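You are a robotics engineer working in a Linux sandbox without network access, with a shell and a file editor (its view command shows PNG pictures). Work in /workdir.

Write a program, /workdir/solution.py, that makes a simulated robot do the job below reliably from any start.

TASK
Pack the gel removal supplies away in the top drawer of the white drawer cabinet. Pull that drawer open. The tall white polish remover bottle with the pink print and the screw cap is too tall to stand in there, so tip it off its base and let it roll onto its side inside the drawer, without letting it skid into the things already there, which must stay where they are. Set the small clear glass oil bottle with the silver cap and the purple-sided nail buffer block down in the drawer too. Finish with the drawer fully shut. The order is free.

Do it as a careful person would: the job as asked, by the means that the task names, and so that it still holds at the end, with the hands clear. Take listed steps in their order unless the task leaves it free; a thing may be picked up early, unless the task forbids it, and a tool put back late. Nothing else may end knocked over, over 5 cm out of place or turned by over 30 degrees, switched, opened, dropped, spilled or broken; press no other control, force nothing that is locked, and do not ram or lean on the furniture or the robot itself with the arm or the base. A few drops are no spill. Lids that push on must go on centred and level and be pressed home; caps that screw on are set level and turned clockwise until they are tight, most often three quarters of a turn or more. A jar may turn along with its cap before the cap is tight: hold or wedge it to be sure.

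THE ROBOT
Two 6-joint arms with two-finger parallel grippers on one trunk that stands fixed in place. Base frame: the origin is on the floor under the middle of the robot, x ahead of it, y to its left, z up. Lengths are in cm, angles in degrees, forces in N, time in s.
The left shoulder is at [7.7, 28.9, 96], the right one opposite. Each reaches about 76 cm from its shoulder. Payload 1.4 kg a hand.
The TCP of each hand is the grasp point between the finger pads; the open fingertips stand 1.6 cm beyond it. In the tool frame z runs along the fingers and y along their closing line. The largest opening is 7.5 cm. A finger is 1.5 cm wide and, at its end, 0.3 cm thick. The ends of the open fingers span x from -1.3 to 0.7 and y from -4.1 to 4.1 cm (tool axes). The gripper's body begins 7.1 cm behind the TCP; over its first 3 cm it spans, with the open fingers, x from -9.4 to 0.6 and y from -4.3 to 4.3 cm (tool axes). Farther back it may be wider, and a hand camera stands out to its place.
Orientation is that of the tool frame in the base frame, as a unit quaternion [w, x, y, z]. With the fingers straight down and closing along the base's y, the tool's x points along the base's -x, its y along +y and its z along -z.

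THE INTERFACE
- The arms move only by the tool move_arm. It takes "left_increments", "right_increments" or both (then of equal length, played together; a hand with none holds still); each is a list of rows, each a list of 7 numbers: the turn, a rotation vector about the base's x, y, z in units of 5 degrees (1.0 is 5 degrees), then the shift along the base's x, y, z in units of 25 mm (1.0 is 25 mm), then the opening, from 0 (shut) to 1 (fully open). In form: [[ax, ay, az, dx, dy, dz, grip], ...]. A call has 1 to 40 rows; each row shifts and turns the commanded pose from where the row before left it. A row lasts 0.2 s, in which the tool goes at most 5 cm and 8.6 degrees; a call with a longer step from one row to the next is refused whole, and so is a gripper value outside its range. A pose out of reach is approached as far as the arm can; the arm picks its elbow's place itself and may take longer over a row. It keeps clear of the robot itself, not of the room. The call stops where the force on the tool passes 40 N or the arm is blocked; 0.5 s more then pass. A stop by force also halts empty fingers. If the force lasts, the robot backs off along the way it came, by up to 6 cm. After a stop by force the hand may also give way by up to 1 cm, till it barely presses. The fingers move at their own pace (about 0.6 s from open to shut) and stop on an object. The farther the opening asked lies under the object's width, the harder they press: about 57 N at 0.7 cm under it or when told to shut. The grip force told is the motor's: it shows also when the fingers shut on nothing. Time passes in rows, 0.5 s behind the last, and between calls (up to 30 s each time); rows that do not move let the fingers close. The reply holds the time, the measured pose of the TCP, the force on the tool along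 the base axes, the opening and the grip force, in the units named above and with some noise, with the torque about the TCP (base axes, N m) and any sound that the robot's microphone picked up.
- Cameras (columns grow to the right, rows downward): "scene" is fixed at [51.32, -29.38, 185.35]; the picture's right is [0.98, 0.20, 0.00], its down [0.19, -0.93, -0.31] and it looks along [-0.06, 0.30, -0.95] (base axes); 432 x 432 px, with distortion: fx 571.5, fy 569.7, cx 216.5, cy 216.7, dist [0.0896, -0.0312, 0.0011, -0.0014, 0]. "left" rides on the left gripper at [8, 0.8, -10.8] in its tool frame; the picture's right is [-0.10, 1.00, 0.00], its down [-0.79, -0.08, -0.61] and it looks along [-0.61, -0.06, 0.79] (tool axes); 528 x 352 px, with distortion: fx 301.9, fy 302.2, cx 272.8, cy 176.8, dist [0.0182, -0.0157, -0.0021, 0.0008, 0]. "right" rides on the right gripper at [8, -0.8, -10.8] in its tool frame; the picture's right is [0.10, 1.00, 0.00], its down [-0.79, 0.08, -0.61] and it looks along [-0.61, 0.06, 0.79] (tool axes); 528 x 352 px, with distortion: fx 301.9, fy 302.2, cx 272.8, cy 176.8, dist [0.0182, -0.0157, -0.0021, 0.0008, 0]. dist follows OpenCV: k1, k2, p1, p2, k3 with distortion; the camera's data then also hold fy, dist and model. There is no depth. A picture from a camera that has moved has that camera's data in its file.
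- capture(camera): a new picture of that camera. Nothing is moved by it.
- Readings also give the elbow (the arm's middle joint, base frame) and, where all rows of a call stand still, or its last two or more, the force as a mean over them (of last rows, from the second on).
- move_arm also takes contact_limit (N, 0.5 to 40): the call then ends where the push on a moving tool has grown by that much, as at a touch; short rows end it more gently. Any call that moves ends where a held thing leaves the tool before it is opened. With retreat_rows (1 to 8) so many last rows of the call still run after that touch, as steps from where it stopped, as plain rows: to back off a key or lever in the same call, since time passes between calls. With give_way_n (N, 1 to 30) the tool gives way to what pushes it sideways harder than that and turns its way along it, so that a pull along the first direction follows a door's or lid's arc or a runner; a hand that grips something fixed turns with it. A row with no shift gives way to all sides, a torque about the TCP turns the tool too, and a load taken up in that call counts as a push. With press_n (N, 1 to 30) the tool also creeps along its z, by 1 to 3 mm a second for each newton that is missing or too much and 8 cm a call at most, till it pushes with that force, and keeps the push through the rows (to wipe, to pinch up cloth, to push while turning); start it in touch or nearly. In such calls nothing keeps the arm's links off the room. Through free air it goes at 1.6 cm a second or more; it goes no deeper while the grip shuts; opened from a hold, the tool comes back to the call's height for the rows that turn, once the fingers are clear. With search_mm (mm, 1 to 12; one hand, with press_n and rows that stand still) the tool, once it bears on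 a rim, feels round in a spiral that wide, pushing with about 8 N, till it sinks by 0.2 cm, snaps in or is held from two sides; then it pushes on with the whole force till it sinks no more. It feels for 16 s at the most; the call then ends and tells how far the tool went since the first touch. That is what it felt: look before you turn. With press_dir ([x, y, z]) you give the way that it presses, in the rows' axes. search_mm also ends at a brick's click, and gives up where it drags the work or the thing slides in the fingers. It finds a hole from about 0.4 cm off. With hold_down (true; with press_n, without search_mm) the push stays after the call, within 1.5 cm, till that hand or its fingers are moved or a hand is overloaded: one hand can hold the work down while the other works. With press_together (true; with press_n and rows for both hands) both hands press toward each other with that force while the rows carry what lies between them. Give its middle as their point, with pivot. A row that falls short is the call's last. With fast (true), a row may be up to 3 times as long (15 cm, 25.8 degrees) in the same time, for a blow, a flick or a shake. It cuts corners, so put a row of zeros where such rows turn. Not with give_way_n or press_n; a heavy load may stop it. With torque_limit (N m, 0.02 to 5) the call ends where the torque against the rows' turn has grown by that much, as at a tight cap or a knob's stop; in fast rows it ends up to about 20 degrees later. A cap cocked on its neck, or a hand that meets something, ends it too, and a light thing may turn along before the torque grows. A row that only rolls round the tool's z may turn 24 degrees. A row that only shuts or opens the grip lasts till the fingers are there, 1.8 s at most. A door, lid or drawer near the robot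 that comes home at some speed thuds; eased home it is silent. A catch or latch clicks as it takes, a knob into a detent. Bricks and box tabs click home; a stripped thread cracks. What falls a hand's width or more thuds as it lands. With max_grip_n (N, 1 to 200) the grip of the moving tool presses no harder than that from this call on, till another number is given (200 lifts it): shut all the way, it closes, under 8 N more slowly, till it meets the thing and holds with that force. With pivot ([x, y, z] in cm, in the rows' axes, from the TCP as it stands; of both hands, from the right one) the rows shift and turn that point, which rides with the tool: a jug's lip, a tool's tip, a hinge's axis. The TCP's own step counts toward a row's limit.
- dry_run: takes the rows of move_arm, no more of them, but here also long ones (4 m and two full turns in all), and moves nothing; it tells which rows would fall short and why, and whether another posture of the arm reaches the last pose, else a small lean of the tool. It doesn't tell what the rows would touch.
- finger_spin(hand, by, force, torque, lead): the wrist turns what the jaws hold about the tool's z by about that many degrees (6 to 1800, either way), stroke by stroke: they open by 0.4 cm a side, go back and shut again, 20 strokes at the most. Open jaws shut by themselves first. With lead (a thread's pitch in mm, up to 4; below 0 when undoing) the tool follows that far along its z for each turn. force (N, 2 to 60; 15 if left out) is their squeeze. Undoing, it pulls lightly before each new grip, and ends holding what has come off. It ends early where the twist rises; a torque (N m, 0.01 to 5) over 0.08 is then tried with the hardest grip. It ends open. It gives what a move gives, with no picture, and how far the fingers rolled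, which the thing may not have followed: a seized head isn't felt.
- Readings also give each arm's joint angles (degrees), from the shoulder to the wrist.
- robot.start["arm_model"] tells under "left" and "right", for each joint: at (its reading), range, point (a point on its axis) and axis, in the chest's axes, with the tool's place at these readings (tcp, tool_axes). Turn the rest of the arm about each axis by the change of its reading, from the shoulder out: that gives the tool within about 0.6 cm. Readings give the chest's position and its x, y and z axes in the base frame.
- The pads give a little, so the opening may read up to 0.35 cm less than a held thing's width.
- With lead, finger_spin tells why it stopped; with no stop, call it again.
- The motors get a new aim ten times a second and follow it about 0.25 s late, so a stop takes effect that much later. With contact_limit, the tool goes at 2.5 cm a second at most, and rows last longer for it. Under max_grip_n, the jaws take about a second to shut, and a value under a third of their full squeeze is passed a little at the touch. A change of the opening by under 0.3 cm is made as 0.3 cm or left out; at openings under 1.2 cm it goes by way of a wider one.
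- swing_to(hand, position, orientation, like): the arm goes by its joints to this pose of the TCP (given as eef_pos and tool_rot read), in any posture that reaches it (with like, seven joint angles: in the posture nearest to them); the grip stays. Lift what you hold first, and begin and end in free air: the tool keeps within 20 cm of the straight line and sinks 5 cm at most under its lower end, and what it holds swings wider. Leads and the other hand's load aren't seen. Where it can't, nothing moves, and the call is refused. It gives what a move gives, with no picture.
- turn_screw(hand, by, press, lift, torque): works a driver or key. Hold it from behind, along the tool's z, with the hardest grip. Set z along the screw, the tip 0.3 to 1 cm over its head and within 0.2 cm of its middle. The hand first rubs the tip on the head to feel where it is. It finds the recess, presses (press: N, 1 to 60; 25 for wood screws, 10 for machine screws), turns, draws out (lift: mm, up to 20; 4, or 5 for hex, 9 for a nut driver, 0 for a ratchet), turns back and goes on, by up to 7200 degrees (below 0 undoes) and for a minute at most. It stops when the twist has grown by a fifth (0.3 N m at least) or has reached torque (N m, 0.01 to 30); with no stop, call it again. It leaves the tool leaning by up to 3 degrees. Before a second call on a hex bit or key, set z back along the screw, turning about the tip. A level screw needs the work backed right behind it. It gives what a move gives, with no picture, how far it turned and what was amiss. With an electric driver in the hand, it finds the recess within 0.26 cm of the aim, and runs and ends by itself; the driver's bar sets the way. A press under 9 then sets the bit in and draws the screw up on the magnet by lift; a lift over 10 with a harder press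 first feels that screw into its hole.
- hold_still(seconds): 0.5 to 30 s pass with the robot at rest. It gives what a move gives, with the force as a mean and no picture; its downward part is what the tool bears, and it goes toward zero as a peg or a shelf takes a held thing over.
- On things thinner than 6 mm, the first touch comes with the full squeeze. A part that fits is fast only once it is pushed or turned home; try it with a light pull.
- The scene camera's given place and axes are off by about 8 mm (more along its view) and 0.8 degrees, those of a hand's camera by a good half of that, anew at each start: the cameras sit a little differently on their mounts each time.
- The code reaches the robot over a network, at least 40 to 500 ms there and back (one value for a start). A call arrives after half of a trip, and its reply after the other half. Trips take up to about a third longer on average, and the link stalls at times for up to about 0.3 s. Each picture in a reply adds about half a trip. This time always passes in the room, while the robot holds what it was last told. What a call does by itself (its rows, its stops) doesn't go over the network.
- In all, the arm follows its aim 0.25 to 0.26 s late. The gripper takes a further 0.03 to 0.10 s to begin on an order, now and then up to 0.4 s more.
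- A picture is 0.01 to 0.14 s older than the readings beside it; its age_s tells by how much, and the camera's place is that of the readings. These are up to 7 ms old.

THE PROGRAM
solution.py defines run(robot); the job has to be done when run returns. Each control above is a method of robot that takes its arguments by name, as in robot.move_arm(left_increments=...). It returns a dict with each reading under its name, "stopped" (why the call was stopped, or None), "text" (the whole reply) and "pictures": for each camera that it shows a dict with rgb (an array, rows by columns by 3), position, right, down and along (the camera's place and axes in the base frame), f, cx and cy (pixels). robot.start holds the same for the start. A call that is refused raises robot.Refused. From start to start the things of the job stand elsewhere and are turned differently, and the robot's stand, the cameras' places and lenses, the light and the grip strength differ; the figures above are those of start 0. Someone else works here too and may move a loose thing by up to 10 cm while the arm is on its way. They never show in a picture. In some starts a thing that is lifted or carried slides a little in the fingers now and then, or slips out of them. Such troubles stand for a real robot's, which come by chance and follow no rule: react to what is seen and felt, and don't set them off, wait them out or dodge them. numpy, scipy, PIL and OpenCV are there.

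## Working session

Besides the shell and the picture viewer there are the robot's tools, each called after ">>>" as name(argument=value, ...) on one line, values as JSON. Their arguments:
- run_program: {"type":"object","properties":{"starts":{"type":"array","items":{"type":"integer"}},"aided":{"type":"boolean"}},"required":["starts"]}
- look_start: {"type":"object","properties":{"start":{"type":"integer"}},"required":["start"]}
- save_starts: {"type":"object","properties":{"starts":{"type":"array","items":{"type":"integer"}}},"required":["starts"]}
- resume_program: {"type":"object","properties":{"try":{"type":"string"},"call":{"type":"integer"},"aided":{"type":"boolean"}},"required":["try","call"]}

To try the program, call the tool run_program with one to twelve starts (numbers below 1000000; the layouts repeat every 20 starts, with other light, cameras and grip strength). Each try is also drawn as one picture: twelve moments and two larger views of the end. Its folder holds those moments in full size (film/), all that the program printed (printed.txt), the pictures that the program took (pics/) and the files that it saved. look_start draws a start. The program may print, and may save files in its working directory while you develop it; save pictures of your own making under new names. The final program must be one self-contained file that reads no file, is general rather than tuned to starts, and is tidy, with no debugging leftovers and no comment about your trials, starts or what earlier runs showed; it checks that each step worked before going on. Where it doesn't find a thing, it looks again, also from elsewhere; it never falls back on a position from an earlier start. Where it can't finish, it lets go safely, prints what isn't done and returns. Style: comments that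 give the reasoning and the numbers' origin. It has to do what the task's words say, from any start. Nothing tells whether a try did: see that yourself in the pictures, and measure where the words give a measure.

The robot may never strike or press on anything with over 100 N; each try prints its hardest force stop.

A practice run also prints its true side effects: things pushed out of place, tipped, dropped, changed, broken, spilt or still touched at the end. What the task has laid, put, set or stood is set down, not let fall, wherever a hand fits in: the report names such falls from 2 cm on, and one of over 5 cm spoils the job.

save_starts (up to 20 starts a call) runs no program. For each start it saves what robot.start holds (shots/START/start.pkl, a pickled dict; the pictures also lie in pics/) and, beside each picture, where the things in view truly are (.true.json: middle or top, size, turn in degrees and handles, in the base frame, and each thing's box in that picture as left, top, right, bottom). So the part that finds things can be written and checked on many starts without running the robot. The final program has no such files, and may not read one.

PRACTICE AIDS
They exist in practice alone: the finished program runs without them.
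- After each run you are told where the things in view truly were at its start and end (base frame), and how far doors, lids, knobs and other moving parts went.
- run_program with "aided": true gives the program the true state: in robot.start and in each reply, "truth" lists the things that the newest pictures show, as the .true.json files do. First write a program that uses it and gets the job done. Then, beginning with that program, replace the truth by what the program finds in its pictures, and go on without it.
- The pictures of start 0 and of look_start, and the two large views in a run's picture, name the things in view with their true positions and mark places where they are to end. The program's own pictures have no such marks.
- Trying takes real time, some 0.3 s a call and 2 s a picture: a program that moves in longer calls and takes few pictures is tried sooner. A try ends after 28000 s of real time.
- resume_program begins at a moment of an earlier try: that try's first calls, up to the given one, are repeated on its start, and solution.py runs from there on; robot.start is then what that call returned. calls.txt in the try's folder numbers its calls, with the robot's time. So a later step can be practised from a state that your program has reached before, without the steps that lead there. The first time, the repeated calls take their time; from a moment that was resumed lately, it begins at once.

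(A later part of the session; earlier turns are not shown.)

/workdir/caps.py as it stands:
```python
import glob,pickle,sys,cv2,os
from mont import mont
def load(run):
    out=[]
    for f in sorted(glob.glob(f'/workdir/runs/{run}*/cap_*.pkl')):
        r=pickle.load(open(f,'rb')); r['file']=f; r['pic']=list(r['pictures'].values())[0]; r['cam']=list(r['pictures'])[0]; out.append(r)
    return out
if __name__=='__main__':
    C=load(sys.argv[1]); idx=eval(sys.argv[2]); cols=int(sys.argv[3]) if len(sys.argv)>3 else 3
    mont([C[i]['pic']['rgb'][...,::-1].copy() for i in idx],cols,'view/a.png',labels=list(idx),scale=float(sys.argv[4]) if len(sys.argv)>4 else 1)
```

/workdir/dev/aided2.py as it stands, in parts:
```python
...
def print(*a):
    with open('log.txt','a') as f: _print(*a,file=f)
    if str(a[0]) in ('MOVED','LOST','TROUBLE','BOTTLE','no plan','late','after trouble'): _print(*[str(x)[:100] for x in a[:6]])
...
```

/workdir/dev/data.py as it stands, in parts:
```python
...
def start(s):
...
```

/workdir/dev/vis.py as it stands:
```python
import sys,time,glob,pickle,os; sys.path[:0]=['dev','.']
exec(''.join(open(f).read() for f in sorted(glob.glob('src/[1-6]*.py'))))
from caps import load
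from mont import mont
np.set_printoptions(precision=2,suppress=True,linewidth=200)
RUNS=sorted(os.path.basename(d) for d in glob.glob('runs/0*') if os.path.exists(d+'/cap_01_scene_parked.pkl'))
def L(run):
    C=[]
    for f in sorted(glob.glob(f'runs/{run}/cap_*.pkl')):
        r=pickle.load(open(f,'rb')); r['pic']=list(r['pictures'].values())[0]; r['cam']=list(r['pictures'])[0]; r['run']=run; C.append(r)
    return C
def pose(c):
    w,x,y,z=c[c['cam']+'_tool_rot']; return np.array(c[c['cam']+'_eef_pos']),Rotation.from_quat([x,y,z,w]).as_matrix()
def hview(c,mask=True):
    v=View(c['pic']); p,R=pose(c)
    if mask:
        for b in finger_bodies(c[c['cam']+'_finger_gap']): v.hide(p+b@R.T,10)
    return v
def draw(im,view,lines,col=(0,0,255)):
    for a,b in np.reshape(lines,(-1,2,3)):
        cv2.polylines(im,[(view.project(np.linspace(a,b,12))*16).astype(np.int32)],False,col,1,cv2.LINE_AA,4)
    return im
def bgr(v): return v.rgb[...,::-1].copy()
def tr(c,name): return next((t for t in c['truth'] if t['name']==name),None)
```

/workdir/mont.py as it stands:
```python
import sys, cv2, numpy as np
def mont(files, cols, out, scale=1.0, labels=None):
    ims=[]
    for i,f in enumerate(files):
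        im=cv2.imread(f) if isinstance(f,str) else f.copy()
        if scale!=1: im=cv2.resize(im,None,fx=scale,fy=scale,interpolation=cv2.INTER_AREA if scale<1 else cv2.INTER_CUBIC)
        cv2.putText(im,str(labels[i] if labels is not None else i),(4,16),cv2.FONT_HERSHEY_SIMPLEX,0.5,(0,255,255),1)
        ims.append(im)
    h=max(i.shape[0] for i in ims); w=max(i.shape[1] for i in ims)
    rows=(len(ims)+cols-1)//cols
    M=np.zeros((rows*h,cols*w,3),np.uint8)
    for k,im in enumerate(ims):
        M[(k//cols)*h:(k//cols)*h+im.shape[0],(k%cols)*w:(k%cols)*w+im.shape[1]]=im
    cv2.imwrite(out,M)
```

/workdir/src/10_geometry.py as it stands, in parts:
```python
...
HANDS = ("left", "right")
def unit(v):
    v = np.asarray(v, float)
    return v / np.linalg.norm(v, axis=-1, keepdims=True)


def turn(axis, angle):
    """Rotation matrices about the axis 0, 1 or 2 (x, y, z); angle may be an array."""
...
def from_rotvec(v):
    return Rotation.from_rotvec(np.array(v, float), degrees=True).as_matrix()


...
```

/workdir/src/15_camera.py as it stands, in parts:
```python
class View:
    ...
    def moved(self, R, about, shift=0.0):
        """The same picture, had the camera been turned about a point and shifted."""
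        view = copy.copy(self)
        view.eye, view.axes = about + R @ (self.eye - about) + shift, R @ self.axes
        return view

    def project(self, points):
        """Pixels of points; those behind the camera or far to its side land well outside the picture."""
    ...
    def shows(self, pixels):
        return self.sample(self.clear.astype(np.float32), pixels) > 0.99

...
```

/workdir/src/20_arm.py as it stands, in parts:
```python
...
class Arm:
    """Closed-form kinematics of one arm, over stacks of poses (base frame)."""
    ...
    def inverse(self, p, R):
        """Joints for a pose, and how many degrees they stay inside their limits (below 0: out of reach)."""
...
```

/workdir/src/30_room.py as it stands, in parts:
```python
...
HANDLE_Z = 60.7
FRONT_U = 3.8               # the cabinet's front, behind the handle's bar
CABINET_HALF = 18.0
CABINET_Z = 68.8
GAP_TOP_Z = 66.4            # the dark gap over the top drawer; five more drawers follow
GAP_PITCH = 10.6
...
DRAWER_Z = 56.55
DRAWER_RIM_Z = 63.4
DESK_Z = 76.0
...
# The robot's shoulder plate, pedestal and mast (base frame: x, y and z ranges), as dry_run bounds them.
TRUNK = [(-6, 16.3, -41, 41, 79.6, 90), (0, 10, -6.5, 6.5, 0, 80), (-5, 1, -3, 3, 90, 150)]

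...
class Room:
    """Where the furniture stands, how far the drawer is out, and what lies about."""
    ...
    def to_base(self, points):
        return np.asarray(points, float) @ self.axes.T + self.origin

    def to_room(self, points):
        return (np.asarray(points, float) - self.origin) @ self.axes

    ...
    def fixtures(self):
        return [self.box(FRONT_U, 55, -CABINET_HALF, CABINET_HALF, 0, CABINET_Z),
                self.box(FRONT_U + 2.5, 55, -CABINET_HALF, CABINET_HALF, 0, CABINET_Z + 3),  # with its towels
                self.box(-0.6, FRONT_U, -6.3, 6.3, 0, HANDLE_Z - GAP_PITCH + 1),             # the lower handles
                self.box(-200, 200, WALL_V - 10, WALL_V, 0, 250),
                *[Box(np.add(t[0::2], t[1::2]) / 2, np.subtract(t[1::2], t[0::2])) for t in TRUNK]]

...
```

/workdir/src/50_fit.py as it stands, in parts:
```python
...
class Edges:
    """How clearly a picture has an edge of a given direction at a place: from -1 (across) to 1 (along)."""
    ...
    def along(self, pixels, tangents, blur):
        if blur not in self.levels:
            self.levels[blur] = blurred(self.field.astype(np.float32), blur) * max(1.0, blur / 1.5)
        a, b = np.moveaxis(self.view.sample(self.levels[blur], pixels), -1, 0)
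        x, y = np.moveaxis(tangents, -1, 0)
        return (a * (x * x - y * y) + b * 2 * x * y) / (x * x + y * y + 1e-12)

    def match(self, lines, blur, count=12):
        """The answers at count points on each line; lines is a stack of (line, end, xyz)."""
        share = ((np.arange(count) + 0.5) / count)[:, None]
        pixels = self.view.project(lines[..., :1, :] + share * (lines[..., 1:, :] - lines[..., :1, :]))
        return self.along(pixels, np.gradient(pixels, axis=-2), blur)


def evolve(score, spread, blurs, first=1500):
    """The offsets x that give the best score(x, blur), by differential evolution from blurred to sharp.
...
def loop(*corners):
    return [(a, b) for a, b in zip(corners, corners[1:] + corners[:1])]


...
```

View /workdir/view/a.png

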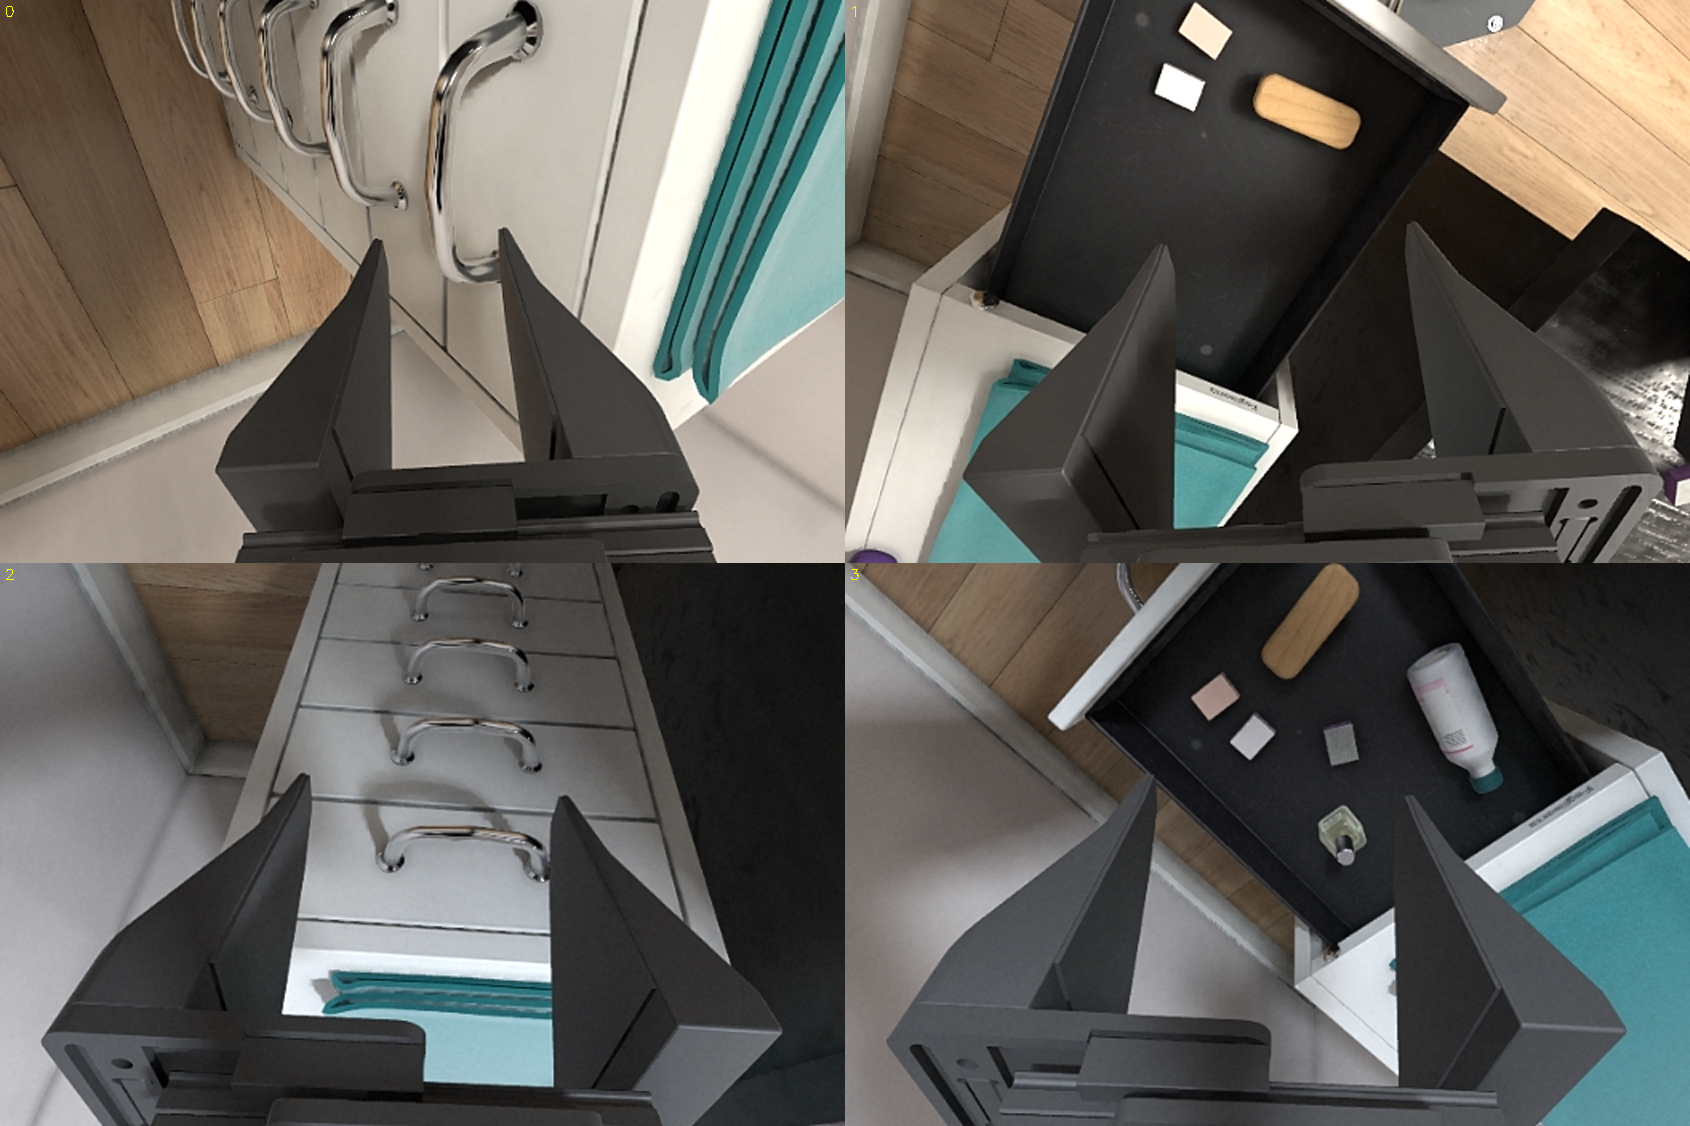

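```bash
cd /workdir && cat > dev/v4.py <<'EOF'
from vis import *
from scipy.sparse import lil_matrix
names='uf z0 pitch w W zt r pv bu bv cu thick ftop fw rimv rimz seam'.split()
d0=np.array([3.8,66.1,10.6,15.65,18,68.2,.55,5.7,.2,4.0,1.5,1.8,66.0,15.5,14.4,63.4,16.])
def model(d,eye,pull):
    uf,z0,pitch,w,W,zt,r,pv,bu,bv,cu,thick,ftop,fw,rimv,rimz,seam=d
    Ls=[((uf,-W,zt),(uf,W,zt))]+[((uf,v,zt),(uf+20,v,zt)) for v in (-W,W,-seam,seam)]
    if pull>5:
        Ls+=loop((uf-pull,-fw,ftop),(uf-pull,fw,ftop),(uf+thick-pull,fw,ftop),(uf+thick-pull,-fw,ftop))
        Ls+=[((6-pull,v,rimz),(0,v,rimz)) for v in (-rimv,rimv)]+[((uf,-w,z0),(uf,w,z0))]
        hs=[(-pull,60.7)]
    else:
        Ls+=[((uf,-w,z0-k*pitch),(uf,w,z0-k*pitch)) for k in range(5)]
        Ls+=[((uf,v,z0-k*pitch),(uf,v,z0-(k+2)*pitch)) for k in (0,2) for v in (-W,-w,w,W)]
        hs=[(0,60.7-k*pitch) for k in range(3)]
    for u,z in hs:
        half=[(uf-.5,pv),(cu,pv),(bu,bv),(0,1.5)]
        pts=np.array([(a+u,-b,z) for a,b in half]+[(a+u,b,z) for a,b in half[::-1]])
        for i in (0,2,3,4,6):
            a,b=pts[i],pts[i+1]; n=unit(np.cross(b-a,eye-a))*r; Ls+=[(a+n,b+n),(a-n,b-n)]
    return np.array(Ls,float)
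data=[]; S0=pickle.load(open('shots/0/start.pkl','rb'))
for run in RUNS[2:]:
    C=L(run); sk={}
    for c in C:
        if c['tag'] not in ('cab','prehandle','drawer'): continue
        o,yaw=c['room']; room=Room(o,yaw); arm=Arm(S0,c['cam']); p,R=pose(c); Wr=R@turn(2,-arm.inverse(p,R)[0][5])
        pull=tr(c,'top drawer')['now']; v=hview(c)
        if c['tag']!='cab': v=v.moved(from_rotvec(Wr@sk[c['cam']]),p)
        E=Edges(v); Ln=room.to_base(model(d0,room.to_room(v.eye),pull))
        sp=[3,3,3,1,1,.7] if c['tag']=='cab' else [1,1,1,.5,.5,.5]
        x,q=evolve(lambda x,b:E.match((Ln-p-x[:,None,None,3:])@from_rotvec(x[:,:3])[:,None]+p,b).mean((1,2))*2,sp,(6,4,3,2,1.5,1.2),3000)
        if c['tag']=='cab': sk[c['cam']]=x[:3]@Wr
        data.append([c,room,v,E,p,pull,x])
d=d0.copy(); X=np.array([k[-1] for k in data]); sh=((np.arange(8)+.5)/8)[:,None]
def pix(k,d,x):
    c,room,v,E,p,pull,_=k; Ln=room.to_base(model(d,room.to_room(v.eye),pull)); Ln=(Ln-p-x[3:])@from_rotvec(x[:3])+p
    return v.project(Ln[:,:1]+sh*(Ln[:,1:]-Ln[:,:1]))
for rg in (6,4,3,2,2):
    obs=[]
    for k,x in zip(data,X):
        u=pix(k,d,x); t=unit(np.gradient(u,axis=1)); n=np.stack([-t[...,1],t[...,0]],-1); s=np.arange(-rg,rg+.01,.25)
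        r=k[3].along(u+n*s[:,None,None,None],t,1.2)-.01*np.abs(s)[:,None,None]; j=r.argmax(0); ok=(r.max(0)>.3)&(j>0)&(j<len(s)-1)&k[2].shows(u)
        obs.append((ok,(u+n*s[j][...,None])[ok],n[ok]))
    def one(i,d,x):
        ok,m,n=obs[i]; return np.r_[((pix(data[i],d,x)[ok]-m)*n).sum(1),x[:3]/3,x[3:]/.8]
    for it in range(3):
        Hs=np.diag(np.ones(len(d))/.5**2); g=Hs@(d-d0); keep=[]
        for i,x in enumerate(X):
            r=one(i,d,x); w=np.sqrt(1/(1+r**2)); w[-6:]=1
            Jd=np.array([one(i,d+e*.01,x)-r for e in np.eye(len(d))]).T/.01*w[:,None]; Jx=np.array([one(i,d,x+e*.01)-r for e in np.eye(6)]).T/.01*w[:,None]
            Pi=np.linalg.pinv(Jx); A=Jd-Jx@(Pi@Jd); b=r*w-Jx@(Pi@(r*w)); Hs+=A.T@A; g+=A.T@b; keep.append((Pi,Jd,r*w))
        dd=-np.linalg.solve(Hs,g); d=d+dd
        X=X-np.array([Pi@(r+Jd@dd) for Pi,Jd,r in keep])
    print({n:round(float(x),2) for n,x in zip(names,d)})
for t in ('cab','prehandle','drawer'):
  for h in HANDS:
    m=np.array([x for k,x in zip(data,X) if k[0]['tag']==t and k[0]['cam']==h]); print(t,h,len(m),m.mean(0),m.std(0))
ims=[]
for i in [i for i,k in enumerate(data) if k[0]['tag']!='cab'][4::3][:9]:
    im=bgr(data[i][2])
    for l in pix(data[i],d,X[i]): cv2.polylines(im,[(l*16).astype(np.int32)],False,(0,0,255),1,cv2.LINE_AA,4)
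    ims.append(im)
mont(ims,3,'view/a.png')
EOF
time python3 dev/v4.py
```

```text
{'uf': 3.99, 'z0': 65.99, 'pitch': 10.53, 'w': 15.54, 'W': 17.87, 'zt': 68.02, 'r': 0.46, 'pv': 5.63, 'bu': 0.21, 'bv': 2.25, 'cu': 1.69, 'thick': 1.69, 'ftop': 65.38, 'fw': 15.9, 'rimv': 14.04, 'rimz': 63.74, 'seam': 15.85}
{'uf': 4.12, 'z0': 65.94, 'pitch': 10.57, 'w': 15.59, 'W': 17.92, 'zt': 67.94, 'r': 0.44, 'pv': 5.64, 'bu': 0.59, 'bv': 3.62, 'cu': 1.53, 'thick': 1.63, 'ftop': 65.81, 'fw': 15.78, 'rimv': 13.97, 'rimz': 63.94, 'seam': 15.89}
{'uf': 4.19, 'z0': 65.91, 'pitch': 10.58, 'w': 15.62, 'W': 17.97, 'zt': 67.91, 'r': 0.43, 'pv': 5.64, 'bu': 0.68, 'bv': 4.17, 'cu': 1.34, 'thick': 1.6, 'ftop': 66.05, 'fw': 15.67, 'rimv': 13.94, 'rimz': 64.01, 'seam': 15.92}
{'uf': 4.23, 'z0': 65.89, 'pitch': 10.58, 'w': 15.63, 'W': 17.99, 'zt': 67.89, 'r': 0.43, 'pv': 5.64, 'bu': 0.6, 'bv': 3.98, 'cu': 1.41, 'thick': 1.58, 'ftop': 66.09, 'fw': 15.63, 'rimv': 13.92, 'rimz': 64.01, 'seam': 15.89}
{'uf': 4.26, 'z0': 65.89, 'pitch': 10.58, 'w': 15.64, 'W': 18.0, 'zt': 67.88, 'r': 0.43, 'pv': 5.64, 'bu': 0.56, 'bv': 3.96, 'cu': 1.43, 'thick': 1.57, 'ftop': 66.06, 'fw': 15.62, 'rimv': 13.92, 'rimz': 63.98, 'seam': 15.87}
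cab left 19 [ 0.4  -0.07 -1.48  0.45  1.81 -0.34] [1.54 1.18 1.92 0.48 0.52 0.37]
cab right 18 [-0.35  0.26 -2.65  0.08  1.17  0.19] [1.44 1.8  1.55 0.36 0.48 0.39]
prehandle left 1 [-0.58 -0.18  0.57 -1.23  1.22 -0.  ] [0. 0. 0. 0. 0. 0.]
prehandle right 18 [ 0.07  0.18  1.61 -0.48 -0.08  0.5 ] [0.77 0.58 1.49 0.43 0.62 0.4 ]
drawer left 1 [0.72 1.32 2.35 0.3  0.54 0.19] [0. 0. 0. 0. 0. 0.]
drawer right 18 [0.58 0.16 1.66 0.7  0.04 0.32] [0.51 0.48 0.61 0.41 0.44 0.32]<string>:20: RuntimeWarning: invalid value encountered in divide

real	0m38.711s
user	0m37.273s
sys	0m2.728s
```

View /workdir/view/a.png

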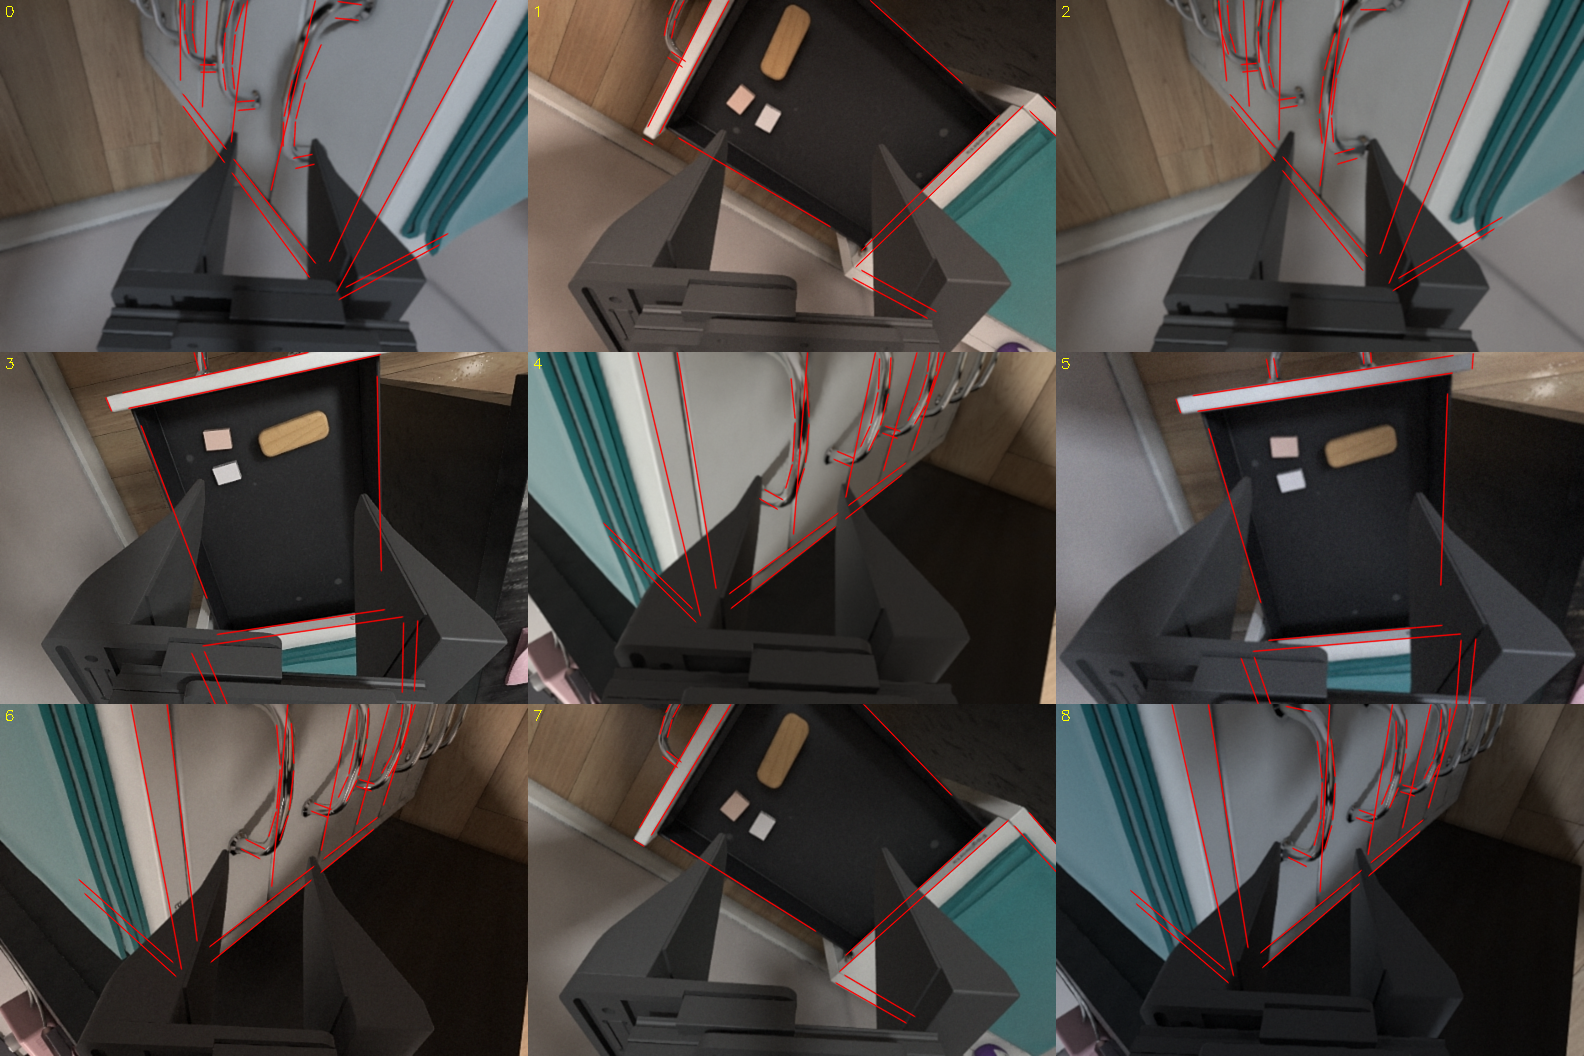

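```bash
cd /workdir && sed -i 's/^d0=np.array.*/d0=np.array([4.25,65.9,10.58,15.64,18,67.9,.45,5.64,.5,3.9,1.45,1.6,65.9,15.6,14.2,63.8,15.9])/' dev/v4.py && python3 dev/v4.py 2>/dev/null | tail -7; python3 - <<'EOF'
import sys; sys.path.insert(0,'dev')
from vis import *
C=L('016_start3'); c=[c for c in C if c['tag']=='cab'][-1]
print({k:v for k,v in c['pic'].items() if k!='rgb'})
EOF
```

```text
{'uf': 4.36, 'z0': 65.83, 'pitch': 10.58, 'w': 15.69, 'W': 18.05, 'zt': 67.83, 'r': 0.42, 'pv': 5.64, 'bu': 0.52, 'bv': 3.92, 'cu': 1.43, 'thick': 1.56, 'ftop': 66.23, 'fw': 15.5, 'rimv': 13.86, 'rimz': 64.13, 'seam': 15.82}
cab left 19 [ 0.39 -0.06 -1.5   0.46  1.84 -0.35] [1.54 1.21 1.94 0.48 0.49 0.37]
cab right 18 [-0.37  0.28 -2.69  0.1   1.2   0.17] [1.45 1.82 1.55 0.34 0.48 0.39]
prehandle left 1 [-0.65 -0.2  -0.17 -1.03  1.5  -0.18] [0. 0. 0. 0. 0. 0.]
prehandle right 18 [ 0.01 -0.06  1.31 -0.23  0.02  0.24] [0.79 0.56 0.67 0.39 0.72 0.48]
drawer left 1 [0.68 1.06 2.3  0.23 0.59 0.13] [0. 0. 0. 0. 0. 0.]
drawer right 18 [ 0.76 -0.21  2.04  0.67 -0.    0.28] [0.43 0.84 0.57 0.4  0.45 0.34]
{'position': array([ 32.26, -10.55,  79.35]), 'right': array([-0.09,  1.  , -0.04]), 'down': array([0.53, 0.08, 0.84]), 'along': array([ 0.84,  0.06, -0.53]), 'f': 301.9, 'cx': 272.8, 'cy': 176.8, 'fy': 302.2, 'dist': array([ 0.02, -0.02, -0.  ,  0.  ,  0.  ]), 'model': 'radial', 'age_s': 0.056}
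```

```bash
cd /workdir && sed -i 's/^FRONT_U = 3.8 /FRONT_U = 4.3 /; s/^CABINET_Z = 68.8/CABINET_Z = 67.9/; s/^GAP_TOP_Z = 66.4/GAP_TOP_Z = 65.9/; s/^DRAWER_RIM_Z = 63.4/DRAWER_RIM_Z = 64.0/; s/0, CABINET_Z + 3),  # with/0, CABINET_Z + 4),  # with/; s/(-6, 16.3, -41, 41, 79.6, 90)/(-6, 16.3, -42.5, 42.5, 79.6, 90)/' src/30_room.py
cat > dev/v5.py <<'EOF'
from vis import *
ims=[]
for run in ['016_start1','016_start2','017_start5','017_start7','017_start9','018_start12','018_start14']:
    C=L(run)
    ims+=[[c for c in C if c['tag']==t][0]['pic']['rgb'][...,::-1] for t in ('desk0','desk1','pre_pol','pre_oil')]
mont(ims,4,'view/a.png',scale=.75)
EOF
python3 dev/v5.py
```

```text
(no output)
```

View /workdir/view/a.png

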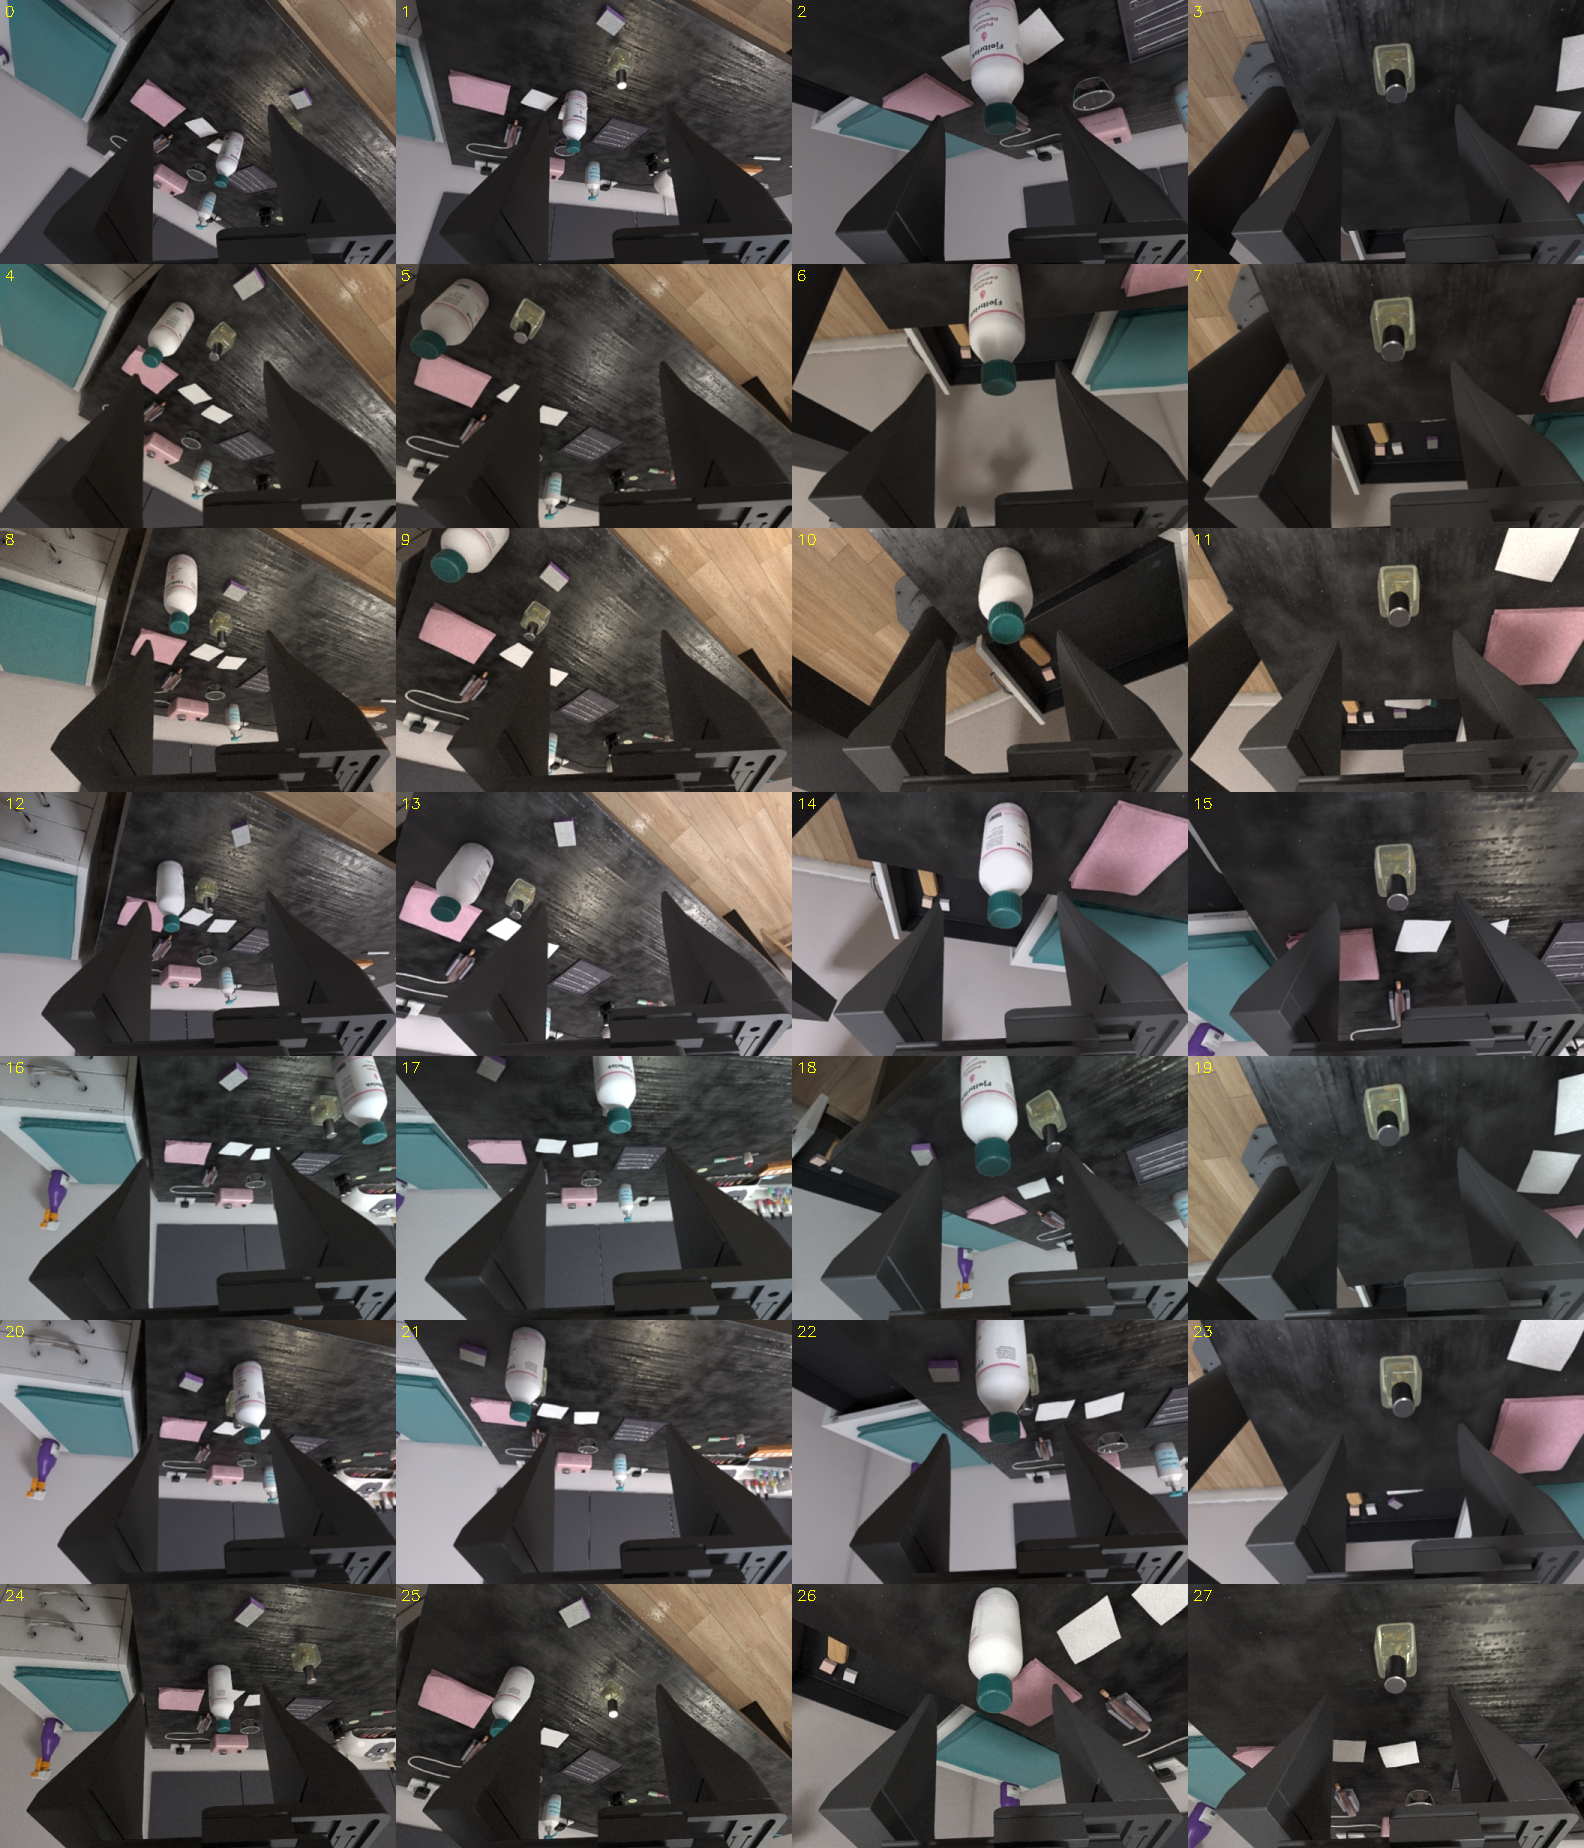

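```bash
cd /workdir && ls && wc -l src/*.py dev/*.py && cat b.sh
```

```text
b.sh
caps.py
dev
mont.py
pics
runs
shots
solution.py
src
start0
tab.py
view
    73 src/10_geometry.py
    56 src/15_camera.py
   103 src/20_arm.py
   134 src/30_room.py
   230 src/40_body.py
    96 src/50_fit.py
   297 src/60_plans.py
    89 dev/aided1.py
   145 dev/aided2.py
     3 dev/build.py
    22 dev/cam.py
    10 dev/data.py
    26 dev/e1.py
    30 dev/e2.py
     8 dev/e3.py
    29 dev/e4.py
    17 dev/e5.py
    16 dev/e6.py
     7 dev/e7.py
    44 dev/kin.py
    32 dev/mot.py
    15 dev/p15.py
    37 dev/plan_test.py
    11 dev/pt2.py
    11 dev/res.py
    17 dev/t1.py
    22 dev/t10.py
    15 dev/t11.py
    23 dev/t12.py
     8 dev/t2.py
    12 dev/t3.py
    15 dev/t4.py
    58 dev/t5.py
    21 dev/t6.py
    33 dev/t7.py
    17 dev/t8.py
    22 dev/t9.py
    12 dev/v1.py
    15 dev/v2.py
     6 dev/v3.py
    64 dev/v4.py
     6 dev/v5.py
    24 dev/vis.py
  1931 total
cd /workdir; cat src/[1-6]*.py "$@" > solution.py
```

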